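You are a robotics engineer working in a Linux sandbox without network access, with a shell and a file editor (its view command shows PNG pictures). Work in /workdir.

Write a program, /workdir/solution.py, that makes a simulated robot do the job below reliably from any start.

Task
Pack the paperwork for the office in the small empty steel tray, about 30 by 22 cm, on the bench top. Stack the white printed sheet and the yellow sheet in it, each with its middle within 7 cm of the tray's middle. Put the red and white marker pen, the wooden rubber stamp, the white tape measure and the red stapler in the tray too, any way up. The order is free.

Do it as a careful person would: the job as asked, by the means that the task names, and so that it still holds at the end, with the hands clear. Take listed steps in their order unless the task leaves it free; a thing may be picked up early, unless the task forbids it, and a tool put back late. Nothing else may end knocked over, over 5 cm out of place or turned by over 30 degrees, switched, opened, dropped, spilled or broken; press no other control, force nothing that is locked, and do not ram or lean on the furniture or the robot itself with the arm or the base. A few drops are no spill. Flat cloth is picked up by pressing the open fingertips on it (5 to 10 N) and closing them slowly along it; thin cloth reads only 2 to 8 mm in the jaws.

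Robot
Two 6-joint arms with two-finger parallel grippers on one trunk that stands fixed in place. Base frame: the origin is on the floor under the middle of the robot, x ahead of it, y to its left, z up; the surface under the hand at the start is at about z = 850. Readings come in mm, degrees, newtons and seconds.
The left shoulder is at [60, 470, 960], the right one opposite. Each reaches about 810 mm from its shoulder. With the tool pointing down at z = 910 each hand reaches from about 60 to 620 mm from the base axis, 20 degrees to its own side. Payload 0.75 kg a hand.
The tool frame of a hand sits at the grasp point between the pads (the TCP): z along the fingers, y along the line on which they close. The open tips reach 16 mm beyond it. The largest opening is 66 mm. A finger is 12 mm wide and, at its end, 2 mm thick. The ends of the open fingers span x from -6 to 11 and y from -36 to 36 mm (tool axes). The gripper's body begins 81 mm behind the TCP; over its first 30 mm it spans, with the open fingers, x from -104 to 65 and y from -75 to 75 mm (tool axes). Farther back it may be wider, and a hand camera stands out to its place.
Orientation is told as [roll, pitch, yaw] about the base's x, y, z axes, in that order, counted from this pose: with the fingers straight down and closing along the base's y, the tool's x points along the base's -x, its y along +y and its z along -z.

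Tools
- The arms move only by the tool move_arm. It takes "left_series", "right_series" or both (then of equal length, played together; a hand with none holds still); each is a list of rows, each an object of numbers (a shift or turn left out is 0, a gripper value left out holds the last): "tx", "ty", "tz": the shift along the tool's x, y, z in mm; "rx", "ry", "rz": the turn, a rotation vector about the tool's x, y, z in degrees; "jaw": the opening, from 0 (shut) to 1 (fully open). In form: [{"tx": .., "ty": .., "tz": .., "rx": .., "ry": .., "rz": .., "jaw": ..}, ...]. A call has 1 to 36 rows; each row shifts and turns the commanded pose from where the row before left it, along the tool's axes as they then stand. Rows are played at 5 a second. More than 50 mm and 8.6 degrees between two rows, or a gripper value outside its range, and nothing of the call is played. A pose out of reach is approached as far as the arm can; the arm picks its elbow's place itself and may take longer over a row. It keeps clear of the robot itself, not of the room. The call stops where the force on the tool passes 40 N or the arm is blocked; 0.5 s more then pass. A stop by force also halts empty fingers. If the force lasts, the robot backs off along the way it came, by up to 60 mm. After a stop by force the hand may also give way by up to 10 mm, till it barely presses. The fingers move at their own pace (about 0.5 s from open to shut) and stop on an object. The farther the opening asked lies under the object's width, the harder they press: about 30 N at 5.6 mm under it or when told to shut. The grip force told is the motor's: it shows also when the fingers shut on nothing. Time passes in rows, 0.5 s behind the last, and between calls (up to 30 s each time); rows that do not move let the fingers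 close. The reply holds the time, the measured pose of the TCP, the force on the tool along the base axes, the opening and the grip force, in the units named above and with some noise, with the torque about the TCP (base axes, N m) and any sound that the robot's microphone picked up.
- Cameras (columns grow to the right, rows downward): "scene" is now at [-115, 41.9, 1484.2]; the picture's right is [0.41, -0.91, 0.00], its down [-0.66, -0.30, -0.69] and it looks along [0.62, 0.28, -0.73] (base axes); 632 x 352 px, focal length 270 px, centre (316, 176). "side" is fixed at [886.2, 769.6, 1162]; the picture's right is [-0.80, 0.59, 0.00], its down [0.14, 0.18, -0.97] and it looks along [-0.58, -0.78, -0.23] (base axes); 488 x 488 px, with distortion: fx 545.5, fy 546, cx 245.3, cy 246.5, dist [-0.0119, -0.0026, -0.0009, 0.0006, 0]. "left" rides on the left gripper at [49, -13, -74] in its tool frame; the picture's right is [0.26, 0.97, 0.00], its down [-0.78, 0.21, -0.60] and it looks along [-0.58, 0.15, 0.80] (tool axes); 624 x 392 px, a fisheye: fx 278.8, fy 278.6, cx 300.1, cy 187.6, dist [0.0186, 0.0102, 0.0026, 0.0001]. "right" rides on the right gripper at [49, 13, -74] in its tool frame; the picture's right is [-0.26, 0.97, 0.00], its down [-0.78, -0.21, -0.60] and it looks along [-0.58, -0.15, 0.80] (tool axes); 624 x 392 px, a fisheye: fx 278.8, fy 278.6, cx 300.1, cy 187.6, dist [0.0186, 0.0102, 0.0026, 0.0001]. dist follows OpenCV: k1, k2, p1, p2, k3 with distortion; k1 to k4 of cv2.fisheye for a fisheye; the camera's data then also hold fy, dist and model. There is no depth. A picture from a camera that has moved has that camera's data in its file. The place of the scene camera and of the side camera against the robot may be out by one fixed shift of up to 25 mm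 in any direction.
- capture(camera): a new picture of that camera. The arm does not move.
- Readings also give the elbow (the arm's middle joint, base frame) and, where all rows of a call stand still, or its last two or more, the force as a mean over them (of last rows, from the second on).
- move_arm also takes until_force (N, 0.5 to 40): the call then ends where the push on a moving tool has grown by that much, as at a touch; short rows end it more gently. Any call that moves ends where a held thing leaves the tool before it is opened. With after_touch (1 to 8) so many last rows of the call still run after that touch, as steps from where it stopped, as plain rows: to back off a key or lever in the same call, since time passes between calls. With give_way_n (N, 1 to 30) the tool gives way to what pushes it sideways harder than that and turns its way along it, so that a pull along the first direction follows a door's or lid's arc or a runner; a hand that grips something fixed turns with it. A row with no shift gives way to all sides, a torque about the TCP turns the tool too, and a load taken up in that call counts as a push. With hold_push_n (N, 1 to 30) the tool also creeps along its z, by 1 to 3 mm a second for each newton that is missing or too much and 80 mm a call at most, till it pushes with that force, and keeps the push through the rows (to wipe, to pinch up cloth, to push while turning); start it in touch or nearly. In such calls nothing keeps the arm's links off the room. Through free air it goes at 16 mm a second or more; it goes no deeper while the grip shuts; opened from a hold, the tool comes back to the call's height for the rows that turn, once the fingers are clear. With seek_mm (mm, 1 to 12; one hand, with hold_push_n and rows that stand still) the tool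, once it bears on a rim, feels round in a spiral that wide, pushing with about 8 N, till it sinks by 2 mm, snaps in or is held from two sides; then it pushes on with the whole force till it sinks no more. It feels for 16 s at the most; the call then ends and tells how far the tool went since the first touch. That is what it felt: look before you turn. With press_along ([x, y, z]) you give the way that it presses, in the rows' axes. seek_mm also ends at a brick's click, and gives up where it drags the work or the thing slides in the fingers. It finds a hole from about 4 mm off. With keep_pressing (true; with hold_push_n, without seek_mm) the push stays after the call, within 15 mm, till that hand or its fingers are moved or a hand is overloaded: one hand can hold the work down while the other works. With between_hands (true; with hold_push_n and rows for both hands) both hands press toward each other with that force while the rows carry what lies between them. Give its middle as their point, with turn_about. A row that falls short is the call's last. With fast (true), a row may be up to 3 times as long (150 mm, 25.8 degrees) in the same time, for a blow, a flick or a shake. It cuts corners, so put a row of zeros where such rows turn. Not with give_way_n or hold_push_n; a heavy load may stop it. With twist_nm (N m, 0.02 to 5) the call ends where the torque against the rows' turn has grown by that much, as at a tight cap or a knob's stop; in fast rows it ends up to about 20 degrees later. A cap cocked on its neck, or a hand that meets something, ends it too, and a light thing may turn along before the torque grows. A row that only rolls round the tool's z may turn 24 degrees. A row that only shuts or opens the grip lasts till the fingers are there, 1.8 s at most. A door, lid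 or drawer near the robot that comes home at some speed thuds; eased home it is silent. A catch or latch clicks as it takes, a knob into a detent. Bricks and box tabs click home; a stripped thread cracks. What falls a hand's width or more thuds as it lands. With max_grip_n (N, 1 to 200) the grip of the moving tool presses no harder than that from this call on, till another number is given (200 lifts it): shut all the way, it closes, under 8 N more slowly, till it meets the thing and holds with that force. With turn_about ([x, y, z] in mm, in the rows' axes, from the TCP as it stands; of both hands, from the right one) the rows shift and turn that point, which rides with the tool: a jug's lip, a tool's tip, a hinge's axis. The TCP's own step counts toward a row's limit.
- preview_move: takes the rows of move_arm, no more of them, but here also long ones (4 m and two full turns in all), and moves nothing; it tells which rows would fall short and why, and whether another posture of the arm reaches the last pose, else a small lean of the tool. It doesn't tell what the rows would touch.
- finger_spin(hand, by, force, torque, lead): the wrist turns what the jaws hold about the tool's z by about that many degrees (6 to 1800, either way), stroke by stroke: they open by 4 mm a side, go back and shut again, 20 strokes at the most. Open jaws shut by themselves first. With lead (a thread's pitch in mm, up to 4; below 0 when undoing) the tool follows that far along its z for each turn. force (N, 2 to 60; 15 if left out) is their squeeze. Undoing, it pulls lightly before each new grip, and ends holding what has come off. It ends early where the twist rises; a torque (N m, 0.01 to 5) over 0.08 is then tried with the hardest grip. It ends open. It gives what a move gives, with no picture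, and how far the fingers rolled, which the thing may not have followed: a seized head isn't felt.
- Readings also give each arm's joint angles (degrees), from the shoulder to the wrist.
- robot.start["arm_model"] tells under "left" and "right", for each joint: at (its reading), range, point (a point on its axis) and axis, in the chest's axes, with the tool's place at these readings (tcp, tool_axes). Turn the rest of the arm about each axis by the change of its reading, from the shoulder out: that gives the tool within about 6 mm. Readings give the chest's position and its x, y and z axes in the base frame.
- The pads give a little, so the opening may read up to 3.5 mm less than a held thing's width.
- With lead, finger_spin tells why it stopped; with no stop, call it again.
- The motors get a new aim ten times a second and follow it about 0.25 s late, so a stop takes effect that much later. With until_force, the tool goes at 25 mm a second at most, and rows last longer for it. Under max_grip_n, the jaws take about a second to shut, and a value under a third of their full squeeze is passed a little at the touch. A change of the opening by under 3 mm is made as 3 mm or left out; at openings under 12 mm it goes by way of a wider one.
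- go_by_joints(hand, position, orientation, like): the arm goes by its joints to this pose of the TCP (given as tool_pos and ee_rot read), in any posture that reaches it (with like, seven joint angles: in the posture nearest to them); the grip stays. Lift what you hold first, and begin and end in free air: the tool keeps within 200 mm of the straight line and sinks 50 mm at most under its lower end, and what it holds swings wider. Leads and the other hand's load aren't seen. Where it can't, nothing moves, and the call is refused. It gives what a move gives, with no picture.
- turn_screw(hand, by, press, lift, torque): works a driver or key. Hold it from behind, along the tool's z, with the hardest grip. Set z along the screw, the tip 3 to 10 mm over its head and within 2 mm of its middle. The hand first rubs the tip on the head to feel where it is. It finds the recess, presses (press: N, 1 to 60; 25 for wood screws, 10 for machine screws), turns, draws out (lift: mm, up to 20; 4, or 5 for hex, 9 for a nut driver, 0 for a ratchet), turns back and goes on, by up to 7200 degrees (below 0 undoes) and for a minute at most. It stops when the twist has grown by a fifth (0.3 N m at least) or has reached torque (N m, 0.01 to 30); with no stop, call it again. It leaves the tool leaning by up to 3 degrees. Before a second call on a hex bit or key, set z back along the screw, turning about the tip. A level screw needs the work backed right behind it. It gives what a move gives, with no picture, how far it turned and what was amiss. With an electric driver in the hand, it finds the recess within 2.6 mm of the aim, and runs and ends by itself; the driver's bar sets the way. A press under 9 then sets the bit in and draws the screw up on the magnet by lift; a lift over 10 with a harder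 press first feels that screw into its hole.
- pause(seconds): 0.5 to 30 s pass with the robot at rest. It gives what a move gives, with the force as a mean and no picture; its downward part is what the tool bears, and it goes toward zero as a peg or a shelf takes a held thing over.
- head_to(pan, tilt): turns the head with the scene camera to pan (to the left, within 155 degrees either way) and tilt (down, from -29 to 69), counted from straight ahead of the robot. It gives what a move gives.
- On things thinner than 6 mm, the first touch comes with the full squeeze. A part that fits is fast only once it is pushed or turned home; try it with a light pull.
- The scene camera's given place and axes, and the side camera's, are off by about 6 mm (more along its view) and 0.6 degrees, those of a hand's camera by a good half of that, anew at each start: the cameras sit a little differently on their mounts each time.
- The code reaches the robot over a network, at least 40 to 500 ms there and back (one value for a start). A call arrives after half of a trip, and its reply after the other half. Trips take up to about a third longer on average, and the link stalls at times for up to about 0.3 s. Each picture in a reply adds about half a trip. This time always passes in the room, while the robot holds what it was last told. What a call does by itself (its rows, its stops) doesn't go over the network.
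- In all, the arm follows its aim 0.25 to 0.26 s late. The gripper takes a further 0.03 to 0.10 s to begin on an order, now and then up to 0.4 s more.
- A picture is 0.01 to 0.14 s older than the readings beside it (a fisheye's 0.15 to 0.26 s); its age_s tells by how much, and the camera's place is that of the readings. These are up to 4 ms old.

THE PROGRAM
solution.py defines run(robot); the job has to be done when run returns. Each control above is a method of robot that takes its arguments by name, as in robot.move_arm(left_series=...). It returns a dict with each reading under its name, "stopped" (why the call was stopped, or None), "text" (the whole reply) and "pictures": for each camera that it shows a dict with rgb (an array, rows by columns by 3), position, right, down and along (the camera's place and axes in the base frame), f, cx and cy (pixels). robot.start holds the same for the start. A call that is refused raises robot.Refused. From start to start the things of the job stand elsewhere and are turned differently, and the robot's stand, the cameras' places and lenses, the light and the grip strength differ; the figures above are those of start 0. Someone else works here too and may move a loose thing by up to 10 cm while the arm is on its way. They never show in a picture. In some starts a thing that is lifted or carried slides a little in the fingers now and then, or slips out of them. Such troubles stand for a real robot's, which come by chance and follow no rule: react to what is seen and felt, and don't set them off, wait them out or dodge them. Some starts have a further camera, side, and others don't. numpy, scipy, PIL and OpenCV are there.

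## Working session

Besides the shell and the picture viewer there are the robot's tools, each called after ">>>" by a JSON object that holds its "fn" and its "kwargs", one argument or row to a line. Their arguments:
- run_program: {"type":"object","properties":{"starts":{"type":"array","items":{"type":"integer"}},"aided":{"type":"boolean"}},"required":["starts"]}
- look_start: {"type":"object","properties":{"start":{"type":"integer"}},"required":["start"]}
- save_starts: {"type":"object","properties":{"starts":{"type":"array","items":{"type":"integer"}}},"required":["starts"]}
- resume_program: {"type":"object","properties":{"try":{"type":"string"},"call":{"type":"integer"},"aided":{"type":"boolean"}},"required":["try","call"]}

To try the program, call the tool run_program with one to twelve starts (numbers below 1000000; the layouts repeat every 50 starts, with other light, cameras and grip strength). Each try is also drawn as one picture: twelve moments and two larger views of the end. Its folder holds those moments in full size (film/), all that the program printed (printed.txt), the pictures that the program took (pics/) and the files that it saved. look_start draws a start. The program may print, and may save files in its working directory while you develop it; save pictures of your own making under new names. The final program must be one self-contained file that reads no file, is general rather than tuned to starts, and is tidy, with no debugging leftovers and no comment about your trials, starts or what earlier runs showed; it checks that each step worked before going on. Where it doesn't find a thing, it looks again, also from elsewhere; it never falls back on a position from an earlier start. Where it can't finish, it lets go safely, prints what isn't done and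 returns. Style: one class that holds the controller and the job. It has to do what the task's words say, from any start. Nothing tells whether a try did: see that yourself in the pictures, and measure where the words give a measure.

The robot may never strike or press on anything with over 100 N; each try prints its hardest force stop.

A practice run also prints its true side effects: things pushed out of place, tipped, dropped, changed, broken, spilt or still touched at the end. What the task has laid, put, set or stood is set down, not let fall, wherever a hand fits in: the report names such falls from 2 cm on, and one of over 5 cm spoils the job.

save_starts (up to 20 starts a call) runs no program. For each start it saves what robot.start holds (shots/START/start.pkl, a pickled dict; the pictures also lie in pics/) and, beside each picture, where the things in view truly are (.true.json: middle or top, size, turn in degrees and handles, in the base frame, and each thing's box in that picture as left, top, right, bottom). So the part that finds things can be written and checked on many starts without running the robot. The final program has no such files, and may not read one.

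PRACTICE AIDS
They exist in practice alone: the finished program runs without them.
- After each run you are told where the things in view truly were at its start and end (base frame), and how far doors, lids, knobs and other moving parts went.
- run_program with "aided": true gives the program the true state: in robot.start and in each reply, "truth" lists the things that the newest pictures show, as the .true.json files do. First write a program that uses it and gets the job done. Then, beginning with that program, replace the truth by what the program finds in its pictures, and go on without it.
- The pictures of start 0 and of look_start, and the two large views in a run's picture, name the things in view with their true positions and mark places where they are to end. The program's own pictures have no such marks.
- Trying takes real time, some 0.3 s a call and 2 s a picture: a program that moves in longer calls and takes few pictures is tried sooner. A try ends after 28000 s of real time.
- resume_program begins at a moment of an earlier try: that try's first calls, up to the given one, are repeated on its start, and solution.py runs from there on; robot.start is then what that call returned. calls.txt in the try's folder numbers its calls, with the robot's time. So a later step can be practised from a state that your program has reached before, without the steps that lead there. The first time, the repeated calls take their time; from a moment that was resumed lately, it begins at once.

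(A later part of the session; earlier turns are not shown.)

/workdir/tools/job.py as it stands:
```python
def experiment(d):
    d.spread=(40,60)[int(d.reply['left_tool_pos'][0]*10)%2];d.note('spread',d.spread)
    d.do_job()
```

```bash
cd /workdir && cat src/40_map.py src/50_plan.py; cat tools/devtail.py tools/job.py tools/off.py tools/build.sh tools/res.py tools/mkres.py tools/vw.py tools/lg.sh tools/ev.sh tools/ed.py
```

```text
    # ------------------------------------------------------------------ obstacles

    def background_pixels(self, view):
        """The clear pixels of a view that show neither a thing of the job nor the gap in front of the bench."""
        clear = view.clear.copy()
        solids = [self.surface(thing, 20) for thing in self.things.values()]
        solids = [np.r_[points, points * (1, 1, 0) + (0, 0, BENCH)] for points in solids]
        solids += [np.array(list(product((x, x + 100), (y, y + 100), [BENCH])))
                   for x in self.front - np.array([110, 210, 310]) for y in range(-900, 900, 100)]
        for points in solids:
            if ((points - view.place) @ view.axes[:, 2]).min() > 0:
                cv2.fillConvexPoly(clear, cv2.convexHull(np.int32(self.project(view, points))), 0)
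        return cv2.erode(clear, np.ones((5, 5)))

    def disagreement(self, views, masks, height):
        """For each cell of the map, how unlike the views are in texture and brightness at this height."""
        points, sums = self.grid(height), np.zeros((6,) + MAP_SHAPE, np.float32)
        for view, mask in zip(views, masks):
            pixels, rays = self.project(view, points), np.float32(view.place) - points
            light = self.sample(view.light, pixels)
            band = cv2.GaussianBlur(light, (0, 0), 0.8) - cv2.GaussianBlur(light, (0, 0), 2.2)
            band /= np.sqrt(cv2.GaussianBlur(band * band, (0, 0), 2.5) + 2e-5)
            steepness = rays[..., 2] / np.sqrt(np.einsum("ijk,ijk->ij", rays, rays))
            weight = cv2.erode(self.sample(mask, pixels), np.ones((7, 7))) * np.clip(3 * steepness - 1.2, 0, 1)
            light = np.tanh(light / 0.6)
            sums += weight, weight ** 2, weight * band, (weight * band) ** 2, weight * light, weight * light ** 2
        pairs = sums[0] ** 2 - sums[1] + 2
        likeness = (sums[2] ** 2 - sums[3]) / pairs
        spread = np.sqrt((sums[5] * sums[0] - sums[4] ** 2 + 0.12) / pairs)
        return cv2.GaussianBlur(0.6 * spread - likeness, (0, 0), 1.5)[::2, ::2], sums[0, ::2, ::2] > 1.5

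    def map_ground(self, views):
        """The heights of everything else on the bench, by a plane sweep with semi-global smoothing."""
        masks = [self.background_pixels(view) for view in views]
        costs, seen = map(np.dstack, zip(*(self.disagreement(views, masks, BENCH + LAYER * k) for k in range(26))))
        costs[..., 0] -= np.where(seen[..., 0], 0.06, 0.3)
        totals = np.zeros_like(costs)
        for quarter in range(4):
            run = np.zeros_like(np.rot90(costs, quarter)[0])
            for cost, total in zip(np.rot90(costs, quarter), np.rot90(totals, quarter)):
                run = cost + np.minimum(np.minimum(run, ndimage.minimum_filter1d(run, 3) + 0.15), 1)
                run -= run.min(1, keepdims=True)
                total += run
        heights = ndimage.grey_opening(LAYER * totals.argmin(2), 3)
        heights = heights.repeat(2, 0).repeat(2, 1)[:MAP_SHAPE[0], :MAP_SHAPE[1]]
        heights[(heights <= 2 * LAYER) | (self.tray_margin(self.grid(BENCH)) > -20)] = 0
        for thing in self.things.values():
            heights[self.cells(self.surface(thing, 1.3))] = 0
        return heights

    @staticmethod
    def cells(points):
        return tuple(np.clip(np.int32((points[..., k] - MAP_ORIGIN[k]) / CELL + 0.5), 0, MAP_SHAPE[k] - 1) for k in (0, 1))

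    def distances(self, without=None):
        """Distance to the nearest obstacle, in layers over the map; negative inside."""
        heights = self.ground.copy()
        for name, thing in self.things.items():
            if name != without and thing.kind != "sheet":
                points = self.surface(thing, 1.3)
                np.maximum.at(heights, self.cells(points), points[:, 2] - BENCH)
        field = np.full((LAYERS,) + MAP_SHAPE, 60, np.float32)
        for k in range(LAYERS):
            solid = np.uint8(heights > LAYER * max(k - 0.5, 0))
            outside, inside = (cv2.distanceTransform(mask, cv2.DIST_L2, 5) for mask in (1 - solid, solid))
            field[k] = np.minimum(field[k], CELL * np.minimum(outside, 30) - np.minimum(CELL * inside, solid * (heights - LAYER * k)))
            for above in range(1, min(LAYERS - k, 12)):
                field[k + above] = np.minimum(field[k + above], np.hypot(CELL * np.minimum(outside, 30), LAYER * above))
        return field

    @staticmethod
    def hand_balls(opening):
        """The hand as balls (x, y, z, radius) in the tool's axes."""
        edges = np.r_[np.linspace(FINGER[:4], FINGER[4:8], 10).reshape(-1, 3), FINGER[8:]] + (0, opening / 2, 0)
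        return np.r_[np.insert(np.r_[edges, edges * (1, -1, 1)], 3, 0, axis=1), BODY]

    def clearance(self, field, places, axes, balls):
        """For each tool pose, the least gap between the balls and an obstacle, or the hand's body and the bench."""
        points = np.float32(places)[:, None] + np.float32(balls[:, :3]) @ np.float32(np.swapaxes(axes, 1, 2))
        heights = points[..., 2] - BENCH
        gaps = field[(np.clip(np.int32(heights / LAYER + 0.5), 0, LAYERS - 1),) + self.cells(points)]
        gaps = gaps + np.maximum(heights - LAYER * LAYERS, 0)
        return (np.where(balls[:, 3] > 0, np.minimum(gaps, heights), gaps) - balls[:, 3]).min(1)

    # ------------------------------------------------------------------ planning

    def tray_margin(self, points):
        """How far points lie inside the tray's walls; negative outside."""
        tray = self.things["tray"]
        return (TRAY_HALF - abs((points[..., :2] - tray.spot) @ tray.axes[:2, :2])).min(-1)

    @staticmethod
    def raised(hand, places, axes, rise, limit=FULL_REACH):
        """Where the tool comes from or goes to: above these places in the plane of its pads, and not much farther out."""
        way = (0, 0, 1) - axes[..., 2:, 1] * axes[..., 1]
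        low = places - axes[..., 2] * HAND_LENGTH - SHOULDER[hand]
        high = low + rise * way / way[..., 2:]
        limit = np.maximum(np.linalg.norm(low, axis=-1, keepdims=True) + rise / 100, limit)
        share = np.sqrt(limit ** 2 - high[..., 2:] ** 2) / np.linalg.norm(high[..., :2], axis=-1, keepdims=True)
        return places + high - low - high * (1, 1, 0) * np.maximum(1 - share, 0)

    def strain(self, hand, places, axes):
        """A penalty for poses near the arm's limits; infinite where the pose or the way to it is out of reach."""
        joints, reached = self.inverse(hand, np.stack([places, self.raised(hand, places, axes, HOVER)]), axes)
        read = joints - self.offsets[hand][:6]
        spare = np.minimum(read - JOINT_LOW, JOINT_HIGH - read).min((0, -1))
        penalty = (np.maximum(46 - joints[0, ..., 2], 0) / 8) ** 2 + np.maximum(6 - spare, 0) / 2
        return np.where(reached.all(0), penalty, np.inf)

    def crowding(self, hand, field, places, axes, balls, wanted):
        """A penalty for coming nearer to obstacles than wanted, at these poses or on the way to them."""
        gap = np.min([self.clearance(field, self.raised(hand, places, axes, rise), axes, balls) for rise in (0, 20, 45)], 0)
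        return 4 * (1 - np.clip(gap / wanted, 0, 1)) ** 2 + 3 * np.maximum(4 - gap, 0)

    def grasps(self, hand, thing, field, others):
        """The better ways for a hand to take a thing."""
        flexible = thing.kind in ("stapler", "tape measure")
        leans = np.array(list(product(range(-60, 61, 5), range(-40, 41, 8) if flexible else [0],
                                      (0, -10, 10, -20, 20) if flexible else [0])))
        turns = self.turn("z", leans[:, 2]) @ self.turn("x", leans[:, 1]) @ self.turn("y", 180 + leans[:, 0])
        awkward = (leans[:, 0] / (20 if thing.kind == "sheet" else 30)) ** 2 + abs(leans[:, 1]) / 5 + abs(leans[:, 2]) / 7
        floor = BENCH + TRAY_FLOOR * (self.tray_margin(thing.spot) > 0) + (1 if thing.kind == "sheet" else 3)
        options = []
        for point, closing, width, penalty in GRIPS[thing.kind]:
            if closing is None:
                headings = np.arange(0, 360, 15)
            elif abs(thing.axes[2, closing]) < 0.3:
                headings = np.degrees(np.arctan2(*thing.axes[1::-1, closing])) + np.array([90, -90])
            else:
                continue
            axes = (self.turn("z", headings)[:, None] @ turns).reshape(-1, 3, 3)
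            places = thing.place + thing.axes @ point - axes @ PAD
            opening = min(width + 30, FULL_OPENING)
            balls = self.hand_balls(opening)
            places[:, 2] = np.maximum(places[:, 2], floor - (axes[:, 2] @ balls[balls[:, 3] == 0, :3].T).min(1))
            costs = penalty + np.tile(awkward, len(headings)) + self.strain(hand, places, axes)
            keep = np.flatnonzero(np.isfinite(costs))
            costs[keep] += (self.crowding(hand, field, places[keep], axes[keep], balls, 9)
                            + self.crowding(hand, others, places[keep], axes[keep], balls, 20))
            options += [SimpleNamespace(hand=hand, place=places[n], axes=axes[n], width=width, opening=opening,
                                        cost=costs[n], lean=leans[n % len(leans)]) for n in keep]
        options.sort(key=lambda grasp: grasp.cost)
        return [grasp for pitch in set(leans[:, 0]) for grasp in [g for g in options if g.lean[0] == pitch][:3]]

    def resting_places(self, thing, in_tray):
        """Spots, turns about the vertical and penalties for setting a thing down in the tray or else beside it."""
        tray = self.things["tray"]
        if in_tray:
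            step = 8 if thing.kind == "sheet" else 14
            spots = tray.spot + step * np.array(list(product(range(-9, 10), range(-6, 7)))) @ tray.axes[:2, :2].T
        else:
            spots = np.array(list(product(self.front + np.arange(10, 280, 18), tray.spot[1] - np.arange(130, 400, 18))))
        yaws = np.add.outer((0, 180), range(-12, 13, 4)).ravel() if thing.kind == "sheet" else np.arange(0, 360, 15)
        turns = np.tile(tray.yaw + yaws - thing.yaw, len(spots))
        spots = spots.repeat(len(yaws), 0)
        rim = cv2.convexHull(np.float32(self.surface(thing)[:, :2] - thing.spot))[:, 0]
        rims = spots[:, None] + rim @ self.turn("z", -turns)[:, :2, :2]
        reach = spots - SHOULDER["left"][:2]
        distance = np.linalg.norm(reach, axis=1)
        if in_tray:
            keep = self.tray_margin(rims).min(1) > 10
            if thing.kind == "sheet":
                costs = (np.linalg.norm(spots - tray.spot, axis=1) / 30) ** 2
            else:
                costs = (900 - np.linalg.norm(spots - SHOULDER["right"][:2], axis=1)) / 250
                costs += abs(self.tray_margin(spots) - 75) / 40
        else:
            keep = rims[..., 0].min(1) > self.front - 15
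            across = np.sin(np.radians(thing.yaw + turns) - np.arctan2(reach[:, 1], reach[:, 0]))
            costs = 7 + np.maximum(distance - 550, 0) / 40 * (1 + 2 * across ** 2)
        return spots[keep], turns[keep], costs[keep]

    def route(self, plan):
        """The lowest free way from the grasp to the release that keeps the thing level, as joint angles, or None."""
        hand, ends = plan.hand, ((plan.place, plan.axes), (plan.end_place, plan.end_axes))
        rolls = [self.inverse(hand, *end)[0] @ (1, 0, 0, 0, 0, -1) * SIDE[hand] for end in ends]
        turn = plan.turn + 360 * round((rolls[1] - rolls[0] - plan.turn) / 360)
        for rise in plan.rises:
            start, end = (self.raised(hand, place, axes, rise, limit) - axes[:, 2] * HAND_LENGTH
                          for (place, axes), limit in zip(ends, (EASY_REACH, FULL_REACH)))
            shares = np.r_[0, self.ease(np.linalg.norm(end - start) / 26 + abs(turn) / 8)]
            axes = self.turn("z", shares * turn) @ plan.axes
            places = start + shares[:, None] * (end - start) + axes[..., 2] * HAND_LENGTH
            joints, reached = self.inverse(hand, places, axes)
            if (reached.all() and abs(np.diff(joints, axis=0)).max() < 40
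                    and self.clearance(plan.field, places, axes, plan.balls).min() > CARRY_GAP):
                return joints
        return None

    def plan(self, name, targets=(True, False)):
        """The best way to bring a thing into the tray, or else to where the left arm can take it over; or None."""
        thing, field, others = self.things[name], self.distances(), self.distances(without=name)
        options = [grasp for hand in HANDS for grasp in self.grasps(hand, thing, field, others)]
        resting = {in_tray: self.resting_places(thing, in_tray) for in_tray in targets}
        best, bound = None, 60
        for grasp, in_tray in product(sorted(options, key=lambda grasp: grasp.cost), targets):
            spots, turns, costs = resting[in_tray]
            spins, foot = self.turn("z", turns), np.r_[thing.spot, BENCH]
            places = np.insert(spots, 2, BENCH + TRAY_FLOOR * in_tray, axis=1) + spins @ (grasp.place - foot)
            axes = spins @ grasp.axes
            costs = costs + grasp.cost + self.strain(grasp.hand, places, axes)
            roll = self.inverse(grasp.hand, places, axes)[0][:, 5] - self.inverse(grasp.hand, grasp.place, grasp.axes)[0][5]
            costs += abs(roll) / 150
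            keep = np.flatnonzero(costs < bound)
            load = np.insert((self.surface(thing, 22) - grasp.place) @ grasp.axes, 3, 0, axis=1)
            balls = np.r_[self.hand_balls(grasp.width + 18), load]
            costs[keep] += self.crowding(grasp.hand, others, places[keep], axes[keep], balls, 20)
            for n in keep[np.argsort(costs[keep])[:12]]:
                plan = SimpleNamespace(**vars(grasp), end_place=places[n], end_axes=axes[n], end_spot=spots[n],
                                       turn=turns[n], in_tray=in_tray, total=costs[n], field=others, balls=balls,
                                       rises=[SHEET_HOVER] if thing.kind == "sheet" else [30, 48, 66, 84, 102, 130])
                if costs[n] < bound:
                    plan.route = self.route(plan)
                    if plan.route is not None:
                        best, bound = plan, costs[n]
        return best


import pickle, time
np.set_printoptions(precision=2,suppress=True,linewidth=200)
class Tap:
    def __init__(s,robot):
        s.r=robot;s.start=robot.start;s.Refused=robot.Refused;s.truth={};s.n=0;s.busy=None;s.upd(robot.start)
    def upd(s,o):
        t=o.get('truth') or []
        for x in (t['things'] if isinstance(t,dict) else t): 
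            b=s.truth.get(x['name']);s.truth[x['name']]=x
            if b and 'centre' in x and x['name'] not in('stapler arm','mould of fresh concrete','concrete cube',s.busy) and not x['name'].startswith('goal') and np.linalg.norm(np.subtract(x['centre'],b['centre']))>7:
                open('log.txt','a').write(f"   >> call {s.n} MOVED {x['name']} {b['centre']} -> {x['centre']} yaw {b.get('yaw')} -> {x.get('yaw')} tilt {x.get('tilt')}\n")
    def __getattr__(s,k):
        def f(**a):
< truncated lines 232-358 >
...QAAAAAY0yvqFeOpVwQAAABgS6R97rXsXjFvJnvCrJ/rDd0D1u1zzj4HDQAAAMCW0CuOduoVAQAAACiDXnG0U68IAAAAQBn0iqOdekUAAAAAypD1e1vWHzM8q+4R9YrDU68IAAAAQBn0iqOdekUAAAAAylB0r1h2z5i3R2xbr1h0AgAAAMAmekWZJQEAAABgk6y9YlrqFfNl3bcHAAAAADbRK9Yr6749AAAAALBJ23rF0L2hXhEAAACAUaBXrFfqFQEAAABogrReceypKZl3+Vl7xbo5LMqWCaF7RQAAAAC4PfSKOekVAQAAAGijg6OhOXlUtmydnL1i1vll7g3zrg8AAAAA9KNXzEevCAAAAEAbVdwr+pxuPrl7xarNj+K5MGcCAAAAUA96xUbRKwIAAABQCyX3isnvXcnai7W+Z0w5PpmzanpFAAAAgNGkV6w3vWI8AQAAAKiHtB7qgERm/J4SvWJOesV4AgAAAFAPesV60yvGEwAAAIB6KPpz0Cm9Yt6ecdRNnhhVmqXTKwIAALRT8nkwLUMvv+gs26htD82kV6wVvWJKAgAA0Ayheyu9YrEJ/bStV3xylC1zzm/94niOLR2eesWUBAAAoBlC91Z6xbBJO+gVh2fO+ekVo3jqFQEAANohdA816r1a6O0Lvf3UQ9G9YkLoXrH074nRKw6nVwQAAGin0D3UqPdqobcv9PZTD3rFfMvTKw6nVwQAAGin0D3UqPdqobcv9PZTC1l7w6y94thxUSxHvVdM9ohl94qp65+yvNKVfV/SSwIAANBGoXtDvSJjekW9Ysn0igAAAFC80L2hXpExvWLdesW865vMaPnwLF3Z96msvWLR98Gq78Pu6wAAtEnT3+8W/b2hdVseo63p1x+V0CvmXJ5ecTi9Yr4senkAANAkTX+/q1ekyZp+/VGNp0ZDM3evmFB1r1g6veJwesVmJwDQOOsXRUGTih0QtSuT7+9Tvoe07Ow5/7P2esnnybzXW9XLA9Ar5qNXHE6v2OwEABpHr9gyoXs+vWIs9YpA61TcK46c5OvKIdkycy+Wkmk9Yk+vmPd7Top+XxC6R9MrxhMACC50T6h3rJnQvV7oTOkVsz6P5U69IkXyOXaaSK+Yj14xX+oV650AQHChe0C9Ys2E7vVCp14xvrwkvWKz6RVporb1ikX3LGX3imW/DhfcK2Z+XUrrFZNGrUcL3RvWbX8wUqp+Xw8wKkL3fnXL1sv6+dzQvV/FvWLlPWLBvWLo6yvz9XiYzJJpvyet5/em5eylIQi9YrZM0ivGUq+YUejesG77g5GiVwS4fUL3BnXL1tMrxlOvGDRD93RNS70ijKCSe5jW9YrJ+2bZvSLQGIX3hlnfzwE0VOjeoG7Zenm/XyR0D5g30743JXCvmPY8lPV7PrP2TnrFemfe411471h0JuX9XlVoAr1itkyjVwQG0CsC3D6he7y6ZevpFYemXrHaDN3TNS31iinp+X80pF0PSzNm1ZLnYcHfg1L494pkVfTrctHrm7dX9LlcGFl6RYDbJ3SPV7dsPb3i0AzdK/a8X0n73HPZvVJN+jQ5nXrFlPS8Pxr0itlSrxinVwQG0CsC3D6he7y6ZevpFYdm6B5RryiHpV4xJT3vj4aU721JzbReMW9vlPXvl90rVn2dJP9+xtfhzO/bEveJzN/bk/U+W/bretr7LOol9PWaNxPXX7S8Xlk3pfeKekagoUL3eHXL1tMrDs3Qn3vO/D0tVfeKVfdMed+vlbx+Rfd8VWfwHlGvSD96xXJTrzg09YrEhL5e9YqV0isC9Be6x6tbtp5ecWjqFROpVxyaoXtBvWIi9YqjoeRecf0xUabsUfceMeV1LfPnyNMyrUfMen9K6xVPzJahe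0S9YsOFvp5HvFfs6RkD76/Ke0U9I9BSoXtBvWLBQvd8NesVq+4Zg/d2ab1Zxs9l6xXrnaHPp9T9mbxvp10/esXRpFfMl3rFWOoVySX09axXrDT1igDVCN0L6hULFrrn0yvGsyb9jl5xyzJ0T6hXTKRecTTUrFeMVsQz9TrLuf6pn+tNez4uujfMmaF7xap7w9y9ooxn6F6u6alXzJR538dnfi7VMwLcLnl7QL1iyUL3fjXrFXsy7/duVNwr5u7jQ/eKeY9Xy3vFynvAon8OlHb9MJr0ikNTr5gtQ/eIesWcGbqXa3rqFTOlXhGgGfSKNRe699MrFpp6xXIzdG+oV2Qk5e0VU9S9V8y9fU+JMmVPD5jx72f9HpVk9sy36M9Bh+7FZL4M3cu1LNveK2b+vRY5e0XPrQD14P5cstA9YOBMPk/mzaJ/zll0D5+1B02dn14xUybfz+oV45n67wZ8Dno06BWHZwq9YjyD92IyX4bumVqWesVE6hUBWsH9uWQ16ff0iluWSXrFclOvWG7qFVuq5N4tOX3m+/iI9Yp5s+heMff34BT9OQUZNkP3TC3L4L1i3t+/UHSvmHI/Kv19EACVcH+uWNl9XtrzwXE5MzG/vP9uJXPmfL/V8/xastTfL1P2+6miz6+qP8edNZO9Ytb9VfH6Ft0b5v3e1p7nUZpJrzg8U+gVExm6F5P5siZ9W1tSr5iSekWAkeT+XDG9Yr7UK2ZKvWK21CsmkmaquFfMmqF7xdT78qj1ilmzJp93kAVlTfq2tmTje8WsmfN9TunvtwAoR/L9Y9afexJW3vc9eXvF5M8ZG9Yrpr7/KljW78ErPEM/f6TJ+707aap+rsi6v0s+/rm/Z5Vm0isOX75ecXiG7sFksVmTvq0tqVeMp14RYETpFZtNr1ho6hUTqVfMl3pF6qDoHrFmcvd5NesV8/aMPa9rSVl7xbz3NVmvrEnf1pqsutcLnQX3ioX/HmyAUVX0+4Os9IqjpepeMfk504y9YuZ/V5J43mpar1i5st8vl63s+1HNesWsvV/Z6f4/IvSKw1OvODz1iqOVoXu2tmXonk+vGE+AUaVXpEh6xVypV8yYZdMrBk33/xGRtVfM2TNm7c1yf69IIvWK8cwtdC8jZZMz8b7S56CHZ95eMbV3BBhVZf/cMY1esV0Sx3vy2GyZWd7n2URW/v5r1GT9dyqjJu+/08maJfeKme/PRX+vKM2Q9/6bkV6x2NQrStng1CvGUq8IUBK9IlXSKw5NvWIiR41esdikGfLefzOqvFdM/rv5nL1i8nWh9b1i1vtm6AzdI8l2Z/J8HPFeMe/vCdcrAq1VdA8YuldMPCf2PL+m/Fyp5/WAZqm6Z8r5fJt8fir9565FK7iHKvz9b916xdDPB1n3V94su/fTK7ZTzvtuVnrFYlOvmDFDv07IdqdeMVPqFYHW0isOTRpGrzg8i5Z2veoV40I/H2TdX3pF6ijnfTdrzxi6h8uaac/lodcv6/oX/joWuieUcoRy1HrFvL1hT5a9vgB10bTvaUtbf70iVSq5V+z5uWTo9x9Zr9fQvWJWifmV/r0hob/XMutzREaZ909WesR20isOTb1iipr0MVKOQuoVU7Ls9QWoC73i0ISh9IrDU68YS73i8MxMr9hOiftotKLYTKpbzxY6M38uPOPrYmqvkJB3/9IyNenjRiX1ivFMe99e+PYC1EXRPWLRn0vL+Dm4vD2iXpE8sv7eqNTPQae8n6v897DoFXNl3XrFss+f0nvFJL1iO+gVg6ZekUarSR83KqlXjKdeEWgtveLQhCz0ionUK8ZSrzg8c9MrtkPOXnH9MdkyeZ9ue6+Y+bm45r1i6uewoUpVf24hb6a8zuoV41n4/gCoi6J7gbJ7xZTM2yPqFWmS2veKRX8ON2tmVbdeseT9k/n8Sc4n6++h8DloiqBXbFTqFSGD0D2hXnFo6hUBBtArDk2oM71iSmalVxyaekVqIXCvmDfTPodb9+fwUe8VfU6aSiVfV0P3hFkz63NiSm9XdOZ+DtQrAmyZol8/9IpQmcp7xbJ7wLResOResegeMXOvVvH+LbtXLL3n0yu2k14xU+oV8yWUSq9YauoVASqiVxyaUGd6xYx/P4VecXjqFamFrD1VzXrFwuXtCxuu6ONT+vEqW9Gvu8SV/focuifMmEV/b1bezHp/T2bq93qlve4keshkD+jnHsDIKvv1TY8Io6PqHrFioXvF1J6xaImfs6dm2ue4694rMhr0inF6xVKzcRr+Olx7esVYhu4R9YoANaFXjCUwhF6x0tQrptArtlPGXjE1U973FN5TJa+rvPL2ikWvT8X0igkNfx2uvYo/V5CWoXu4rL3cqPWKWdcv6+/J0CsCtVWT18FuBu4VgRZL3k9q0icO/J6Xg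nuy3OuTpuzeL+vPuTw/jwa9YpxesdRsHL1iuUI/N+kVS90evSLAFqrJ66BeEQhOr5hvfdLoFSlBag+Ut1dMZN7vZel5Dqx7r5iWNVP0+dBzPAvuXdIyTdXrI9uVk8dmy9C9ZNXLL7tXHPmfewCjI/mclfV7vIpOvSJQlpp9z9TI94p5Xw+y0iu2kl4xQa84NPWKUm556hWHp14RYIZeMZbACNMrDqVXpJHyfu45rSdL+5xF1h4uLTNeFz3vY4pen4b1ioV/Lj6RoXseKatMvWK5y9crAiOj6b0iwJYa9V4xax9R9ee4s74eJF+f0vg9Yu2kV4ylXjEqNUP3PFJWmXrFcpevVwRGhl4RaAu9YoxeMZE0U9m9YlLyuiu6pzssW+b9nEbuXrJu9IpS6hUbsvy8v5dBrwjURt16xaI/F5fkORPaI+/9re69Ys71r933ziRTr8iW0CsWmnrF4Rm655GyytQrlrt8vSIwMvSKwxNoLr1iocvXK1JLgXvFwnu9knvFtL+vVxyeeXuXuuXYcfXKsnuyrD1R0b1V2curunerev/XPfPuj7w9I0Awde8Vsz5XpvGcCaMjeX9Iy6p/T0PRWfD66hUTSTPpFXPNX6+YLfWK5Wbdey29YrXb37TUKwKtpVccnkB96RVzra9eMZE0U96+KKvkeVpwz5c5k4qeX92U3W8lz4+c8wvdG9a9Rxy1/SubnWk9YOnXZ9E/DwGoStnP4ckMzXMmNFfWHjFvjnivWPuELaFXjNMr5ku9YqMy9P6Uo5V6RYDbSa84PIH60Ctmy9Drq1ekAtHyKFeOHL2ilLIhGbpHrF2vWPR+BgAgrupeseyfs1S9/KSityfr8qEAesUEvaKUsiEZukfUKwIAtIxeMV8mFb09WZcPBah9r5j33+nm/Xe/We8zNRcdH2XK0L2JlHLLM3SvWPueMG8CALRd1ufjvN/jUXSvl3V5ekVIpVdMSb2ilLIhGboH1CsCAIw4vWK+TMo7v7zLhyIsjWLZ+F6x7N/L2rJeUc8oZXMydA+oVwQAGHF5/91N3p6xaQltoFccngckUq8opaxphu4B9YoAACNOr5gtoQ3qfp3UrVdsuLJ7xcmjRit7jn/R51fonqRh2boeq2b7p+69YunHFwAAgDi94vDUK8ZSr1hw1qSPakrWrceqW4buAUMfD70iAAAAMXrFQukVm5Wheyopm5Sl98QAAAA0i16xUHrFZmXonkbKJqVeEQAAoGJZf+9q0d9TkvY566p7w2Q27HtZ0oTuFZPzW3+CHJa+Rydb5j2/m55F74/Qx7N2CQAAQJxecXjqFWOpV6w29T7ZMnSvFzr1iiUnAAAAcXXvFUN/b8yIqVtvEbq3q3vWracq/Xs60ugRh6ZeseQEAAAgTq/YKnXrLUL3dnXPuvVUesV6p16x5AQAACAub6+Yt2fUK1aqbr1F6N6u7hm6pwqdSaHXp+6pVyw5AainrM8reZ8v8j6/1C2TQq9P25O4uu3vuq1P0Zq2vtSDXrFV6tZbhO7t6p6he6rQmRR6feqeesWSE4B60ivmy6TQ69P2JK5u+7tu61O0pq0v9VB0r1j16zSZ1K23kFIWl8F7t1HPpfHM+nMCAEpS9PNLmtC9k15xtJO4uu3vuq1P0Zq+/oShV2wVvaKUo5vBe7dRT70iQD3pFfNlUuj1aXsSV7f9Xbf1KVrT158w0s6LonvFUbvuGkavKOXo5uSJ2TLr5/CD93qhU68IUA95n1dCP79IOSyJq9v+rtv6FK3p608YaedF3V+XyUSvKOXopl6x5FwaT70iQCB5n1dCP79IOSyJq9v+rtv6FK3p608YaedF3V6XyUWvKOXopl6x5Fwaz9b3il7PgVDyPq/oFaW8/a/PVb/eN217y16fso3a9lCNtPOgbq/L5KJXlHJ0U69Yci6Np14xypcAt1fe5xW9opS3//W56tf7pm1v2etTtlHbHqrRtNddctErSjm62fRecf0x8QzdI65fnC9HTtWv70V/r5wMmweUnAfHc/0h+ZKaS94/9IrtyjShl59V6P2ZdXvrfjyLnt+o7e+mJc3QtNddctErSjm6qVcseH30inFVv76H7sFksalXpEjJ+4desV2ZJvTyswq9P7Nub92PZ9HzG7X93bSkGZr2uksuesVis+geI/T2yGZn6F5x8th8mewVs25P3XrGkVP163voHkwWmyk9YNGpVxxxoZ9Hmp6J6zPz61vo9Q/d2xQt9P4oe3/V7fk+9P4Mvb+bljSDXrFV9IrFpl5R1in1iuWmXjEqN5NC92Cy2NQrUqTQzyNNT71iXOjn0dD7o+z9Vbfn+9D7M/T+blrSDHnfJ5b8OpeaZNK0XrHo3iL0+ukVZZlZdq9Y9v0j6/rrFStW9fvGknunnvcTZS9PV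pp6xZZp2nNv6PV9cjwzv74lf04QenvqfrzKnn/T91fVQu/PrPsj9PqETppBr9gqesWw66dXlGWmXrHc1CtG5WaSXlHmSL1iyzTtuTf0+uoVsyl7eaH3R+j9VbXQ+zPr/gi9PqGTZij6cy55zxu9Yqma3ism3wflTb1ivTL1ebHk3ii5vND7o+xeMWvv2PZeMfN9ZtTkfb3O+npek35KtiQ9x7Rb3XuXorPtvWLdepG6r19Wo379VH08Qq9P1ec3zaRXbBW9Yjz1ivVKvWK+1CuWnHrFeOoV5Sil55p2q7qXCd0D6BWrzTR1X7+sRv36qfp4hF6fqs9vmkmv2CqN6xUzPsevX1Rthl6/pLyf+0r9XFjyOSzxvrLwHjFleVU/d5bem6Ztb8r+1iuWnG3vFcv+Xo+k0D2THO3MynPRaKu6lwndA+T9+XzVvWKa0PvT/SCu6uNbtz6j6OMf+vx1frMl6nYd6hVLpVcsNkOvX5JesdzUK+ZLvWLD6RXlKGVWnrNGm14xW+oVs2Xb6BXjmVfo89f5zZYY9euQmKJ7gZ7vNUj0XkX3ipl7t8PyZd4eseheceSl9Gihn0NL79Ez9opJoXvFrD1d8u8nl1e3XrF139tS9vt2vaKsU6a9//T+tV1GvVcs+v4e+voIvf+apmn7p+29YlZ1W9/Qy6carsNW0StmS71ixfSK8dQrZkq9YsH0irJNqVdkLr1itgx9fYTef03TtP2jV8ymbusbevlUw3XYKnX/HHTeXi61J0z7nG+aoj8HmbXfaBu94vBMCN0r5s2i1z90r9j4nwuMWq9Ys/uJrFnqFZmrbb1i03qmNE1f/7KFPv5Vv79oW58Ren1DLz+rrO8X6M912Cp6xeGZSq9YrZr1AHrFclOvWDN6Rdmm1Csyl16x3Cxb09e/bKGPv16xXKHXN/Tys9IrFqPo67rp1+GIq3uvmJZpPWLm7x3JeJ/IvL/S6BWzGfVeMSe9YjxL7xVPyJaNk/f9Qd7Xe72irDL1isxVt14x79+vWxJW6ONfdv9Q9Pzqpu7Xa9PuD3rFYugVW0WvmJIp9IqB6RWH0ivGU6+Yk15Rtin1isxVt+fuvH+/bklYoY+/XjGful+vTbs/6BWLEfo+UrfzatQV/Jxdda+Yu7epuCdK62Xz7k8YRq9Ybo58r5hX3XpFOTyr7l3Tfs9D1en9J5Sn7OfB0M+XoZdfd1X3iqPeR4TuY0Ztf+sVixG6N6zbeTXq9Iqx1CsyyvSK5aZeMYVesVmpV4wnUBy9YrnLrzu9YrFC9zGjtr/1isUI3RvW7bwadS3vFWW9M6vQy2+6rL1Y3XvFrD2+XrFkekU5LJO9Xtpzo14RmkuvmG35TXt+Lvr5v+hesemfg65bHzNq/Y9esRihz9O6nVejTq8oa5xZhV5+0+kV86VeMYVeUQ5LvSK0h14x2/Kb9vysVyxX3fqYUet/9IrFKPp9XFLTzqtRp1eUNc6e79lJKL3XTNzPRr23rFuvmHV90tav7F6x6ce/dEW/3ofuwWSzMu39at2fIxmuac8TeZ+nmk6vmG35dX9+rvv3rOgV82Xo9ala2+/PRdErtoteUdY49YrV0ivmy6Yf/9LpFWXI1CuOtqY9T7T9ubVuPUfRQm+PXnF46hWzZej1qVrb789FKbtXpF5a1is2bX3bnj29Ysk9X9W9YugsurcrOov+Xpmye8XUbLu87yOTf558vxG6t5LNzqKfc6lW3Z9Tk9r+PNW0niG0uu+vvD1g0Zmy/ZPHRrkyuKp7xdBJM+kV20WvKGucesVyU69YcbadXlHWOfWKzda059S2P0/pGbKp+/4K3SPqFUc7aSa9Yrs0vFdM9k49PVTG54rQPY+Mp16x3Kxbj6hXHHFF94qhe6imZ9r7t7rPX6/IXE17TvU8NVqKfn1rWg+TtwfMej1k/dxzIvP2irXrGZNC94BFn+80k16xXfSKsQzd88h46hXLTb1ixdl2esV6pV4xnnrFZmvac6rnqdGiV8yXesVihe4R9YpsUvS/Q6beGt4rytFO51u5WbfPQSfnX/decf3ibFm5w6JsmbdHSXv9z/s+Mjn/0D1U03s/GU+9InB71a23qVrLe8Xa94xJoc/Xup/PFEOv2C56RVnjdL6Vm3rFfKlXTMkkvWK21CtWm3pF4PZqew+jV4xl7YU+X+t+PlOMsp8rqBU9j6xz6rXLzbr3ikWvn14xJfWK9Uo9YrFZ8nOq5yJyeXKULckndG8yaj1M3XrFpMSfrz9meDa+V8x6P0nu37afzxRDr9gqRfc8oXsSOVqpVyw39Yr5Uq+Ykkl6xWypVyw29YrUmV6xWqF7k1HrYfSKsQxOr0gd6BVbJW/PE7oXke3Kss+/tp3fesV8OXK9Ytm/B6XoXlHvJstMzzn1N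mrPJ3rFaoXuTUatpyn6/UPW1CvG5e0Vi/45W93OV6qhV2wVvYtsUuoVi029Yr7UK6Zkkl5RNik959TbqD2f6BWrFbrnG7WeRq8Yy+D0itSB86JVQvcaUmZJvWK7U6+YU9Xv85Pyvp/I+jmq0L1U0zLr59Cqzqr3R917qLbTK7ZL0c+foXu+uvc0Rf87o5Rcf8jwzPxz0oTJo6JY6hXjuX5RPCvvFRlNzpNWCd0TSJkl9YrtTr1iTnpFOSxD94Z6RbLQK7aLXjFfZqVXzJXB6RWBioXuCYp+zg+doffnqKdesV7bW/X1E7pX7OkJ6/YcmLc3qbpXLHp5oXuopmXonrDux6vuPVTbNb1XfGqULdsudC9Xdg9St/UN3Ctm7hH1inE5e8WenlEPCKSoW6/R9Ay9P0c99Yr12l69YsYsm14xnqF7qbpn6B6x7serbj0UcXrFdgndI+oVS029YsH0ikDFQvcaslkZuocN3Rs3bnuT7wNqsh9u7/5qXa+Y9X100T2KXrFZmXf729Yb6hWbrW29YnL92/acH7pHDN3rhV5+ya/XhfeKiUz2isnMfD0mMlqeL4uW1hPmTYCk0D2VbFY2vmerWU+mVxyeesUoW+oV4xm6l9Ir5luf0Fm3Hoo4vWI8R13oXjB0rxd6+XrFoalXBNoudE8lRzvz9mo980sIvX1N63GTmfzcRt71y/w5kbQeL2OPWPdeMfP7tILfV6f2kE3rFZPzK7pXq7oHbHoPFzqL3n9166EYTq/YbkX3bKF7yKb1ijl/7lR2r9iTGa+/tM9N9+RT4jlyvWLa/ajs8xOondC9iRzt1Cvm3F69Yq7UK6akXjGeesVmp16x3fSK7aZXHJ5Z6RVjqVeMp14RSArdm0gpy+sVq15fvWI8c3+upOpeMWvPUvdese69XdPWt+6Z87nWc0/DNf05Nu/9j2KF7gHr1iumvX7nvf8m7uel94xl94qJ1CumJNB4oXsTKeXg1Cvmy6L3p14xYybpFePZtPWte+oV263pz7F6xXoJ3QPqFWOpV8xGrwhULW/P0fTepervnZAyS7b9/Gt6r5j7c9Bpmt4rFp16OpknPfc0W9OeY0P3RmTTtF4wr7JffzP2ilkzVcW9YtX0ikDV9IrlZuj9I5udbT//9Iop9Irx1CvKPOm5p9ma9hzb9N6pbfSKw1OvODSrplcEqtb0XjF0jnqvI8Nm23rEZI5ar1i4xPvyzO+7i+5d0t4nNr1XLPi5SdYsk8er6J48TdO+d6RumvYc2/TeKbS67a+m9Yqh71+h729ZvzdpaTzr3iv2yPtz6DR1O7+ByuXtOUL3DqGzbT2PrDb1ivky7/7UKyZSr5gvQ/dmcnjqFZutac+xde+d6q5u+0uvWGyWTa+YLdPU7fwGKpe35wjdO4TOtvU8UlaZesUUVfdaVfeKWf9+1b2TXnG0U6/YLE17jq1771R3Ze+vsnvCpmWaqn+ulzZ92vuxnL1iT8/4lOGZ+/drZVX29/6lcf+C1snbo4XuHUKnXlHK8lKvmEKvGE+9oiwy9YrN0rTnWL1iPnrFajONXnFo6hVTEmi8vD1a1X+/btn279WQsszUK6bI23Nlzbb3ill7qNDrI/OlXrFZmvYcq1fMJ3TP1vZMGvFecfLY4Zm7N8zaK5bdG+btFZPcz2Dk5e3Rqv77dUu9opTlpV4xhV4xnnXroUKvj8yXesVmadpzq14xn9C9WtszSa9YbibpFYGaydujhe4dpJSjm6F7xeT7xsb3inl/j7pesdos+rlMZsuirw/K1fTn1qavf9VC92oynk3rFZOZnP/SeNatV1y/KMqUekWgbFmf8/WKUsqqUq+YQq8Yz9A9lF5xtFKv2CxNf25t+vpXLXSPJuOpVyw3E/SKQN1kfc7XK0pZXvrcfDz1iiny9oRl94p5MyntOSZ0D1V1r5hx+9cfki2Db3/ozHt9jJjM5w8jLWuv0dNzpAndk8lsmff3rIT+OVrKz2HL7hWj5cMzSa8I1E3e3iN07yDlKKVeMZ56xRR6xXiG7qH0iqOVesUYvSJz6RVlLPWKuVKvmEigcUL3BlKOcpb9uYjQ21d26hVThO4Vq/4cdejnjtC9Ycbtz9oD6RUT6XPQMbnPp5Lnn/l8TpP3ehxxesWSM+/5F/rngkVvX9b7d1LO+ekVEwmQELo3kHKUU6+YL/WKKfSK8QzdQ+kVRyv1ijF6xYw54vSKJadeMZ56xRi9IlA3o9azhM7QPYysV4Y+H6s+f4uev14xhV4xnqF7qKp7RL1iualXjNErZswRp1csOUe9V8y6vXl7xaSiXx+yvr88Kp6Z7ydF94R6RSAnPUuxGbrHkvXK0OejXjHb+ukVU1KvmC/1is1KvWKMXjFjjji9YsmpV4ynXjFOr0i9Xfbnr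af/z8S6iZM2bH/WKaesXbVu7cSLJvbcsO3pq05ZN7F6x9V3Xzz2ionV93zlxFETey7eavG8qf/Y7eJDn3XRv33kwc/89o3jP3zn/ocd8jdXjX/yqq+//aYl39j44j0++/szT/va+OEffPALP3LMXza+YuOfPvrov/5m/OAXnP3D7e6/XbT4sD/fdeF7vrDx4W+6y01v3u26jd/71dfPv+7Eb248ctsLn73sad/e+M6J9+zy4Vd8c+PmNdpuzanPWT1sLe63/Yar/vNP39x4y09+vGTFAZePX3jI8w+4+d3/MH7zM6/563dee+vGV752w1fuvt+vxu9y0g6nPvy//nvj+hPPPO3IX902/vVF23/w+kfuNPmX1X+8+jFH3z068gt7LdnlG98Zf9ol6/a5/Ouv3fj7DSc/e49r3z2zFmufverMVUPWIvNun//Ur37t0fMml6675YXX3H+P6Evj3/vUfV97x+iWy0/+9YsPfOvGix648YhrPvPd8d9ecNH1d1vwvfFNa3HOhu3OOOucM9dtOjinfWarsbHe1dlmenXu89Ijf/Dhg645PHrqf4z97x/Oe+jkPe/71FUrFh81uWk2ff7W4m0u2vz3Dt9uv/PvtuSp145/aKfXXv/tr/xs4/v/cOquh7zwxxtfdukVl3z/1l+Of3zPX/zlaQ/84vh2Pz1l+U2XfXb8st/usvxl31m0cezkD75yzf1v3PiBzz/qjU//fzdtXt2LJk67euhK3vDOvQ/40McPjy7faet/v/gHD4/e9YJHXPvMK9JX8g8ff/oPtjr12o173fC6nXa/5mcbP7D09PP/csGPN+52493fu8cvfzn+xLWLN3zryC9u3Pp9n/r2Dy7/7MaxJ776f6655yPHf3qnS677/e43bjxoyY13v+BdnZU855z5/x+sDhYo')))
def run(robot):
    robot.start.setdefault('pictures',{})
    for h in HANDS: robot.start['pictures'].setdefault(h,dict(position=np.zeros(3),right=[1,0,0],down=[0,1,0],along=[0,0,1]))
    d=Dev(robot);vars(d).update(RES);d.snapshot()
    for h in HANDS: d.goal[h]=d.joints(h)
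    try: experiment(d)
    finally: d.dump()
"""mkres.py RUN -> tools/res.py: literal with the world of that run, for resume_program"""
import sys,pickle,zlib,base64
d=pickle.load(open(f'/workdir/runs/{sys.argv[1]}/data.pkl','rb'))
w=dict(d['world'],mount=d['mount'])
if len(sys.argv)>2: w['things']=[t for n,t in d['history'] if n<=int(sys.argv[2])][-1]
open('/workdir/tools/res.py','w').write(f'''
import zlib,base64
RES=pickle.loads(zlib.decompress(base64.b64decode({base64.b64encode(zlib.compress(pickle.dumps(w)))!r})))
def run(robot):
    robot.start.setdefault('pictures',{{}})
    for h in HANDS: robot.start['pictures'].setdefault(h,dict(position=np.zeros(3),right=[1,0,0],down=[0,1,0],along=[0,0,1]))
    d=Dev(robot);vars(d).update(RES);d.snapshot()
    for h in HANDS: d.goal[h]=d.joints(h)
    try: experiment(d)
    finally: d.dump()
''')
import sys; sys.path.insert(0,'/workdir/tools')
from lib import *
cols=int(sys.argv[1]);sc=float(sys.argv[2]);ims=[]
for a in sys.argv[3:]:
    if 'start' in a: V=pickle.load(open(f'/workdir/runs/{a}/data.pkl','rb'))['views'];r=a;continue
    lo,_,hi=a.partition('-')
    for i in range(int(lo),int(hi or lo)+1):
        im=V[i]['rgb'];f=sc*392/max(im.shape[0],392);im=cv2.resize(im,None,fx=f,fy=f,interpolation=cv2.INTER_AREA if f<1 else cv2.INTER_CUBIC);cv2.putText(im,f'{r[9:]}:{i}',(3,14),0,0.5,(0,255,0),1);ims.append(im)
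mont(ims,cols)
#!/bin/bash
# compact log
sed -E 's/ dq \[[^]]*\]//; s/\[ +/[/g; s/ +/ /g; s/\. /  /g; s/\.\]/]/g; s/ +/ /g; s/the force on the tool passed.*/FORCE/; s/ yaw None//; s/ tilt None//; s/ -> None//' /workdir/runs/$1/log.txt | grep -vE "calibrated|MOVED (mould of|concrete)" | cut -c1-${2:-170}
#!/bin/bash
# events of runs
for r in "$@"; do r=$(basename $r); echo "== $r"; /workdir/tools/lg.sh $r 150 | sed -E 's/\.0([],])/\1/g; s/ (>>|!!) call/ */; s/MOVED //; s/move_arm \{.stopped.: .//' | grep -E "^ \*|False|haul|spread|laid|NOPLAN|left:" | grep -vE "^ \* [0-9]+ (cube|deliv)" | head -${N:-14}; done
def sub(f,a,b,n=1):
    f='/workdir/'+f;s=open(f).read();assert s.count(a)>=1,(f,a);assert n==0 or s.count(a)==n,(s.count(a),a);open(f,'w').write(s.replace(a,b))
def between(f,a,b,new):
    f='/workdir/'+f;s=open(f).read();i=s.index(a);j=len(s) if b is None else s.index(b,i+1);open(f,'w').write(s[:i]+new+s[j:])
```

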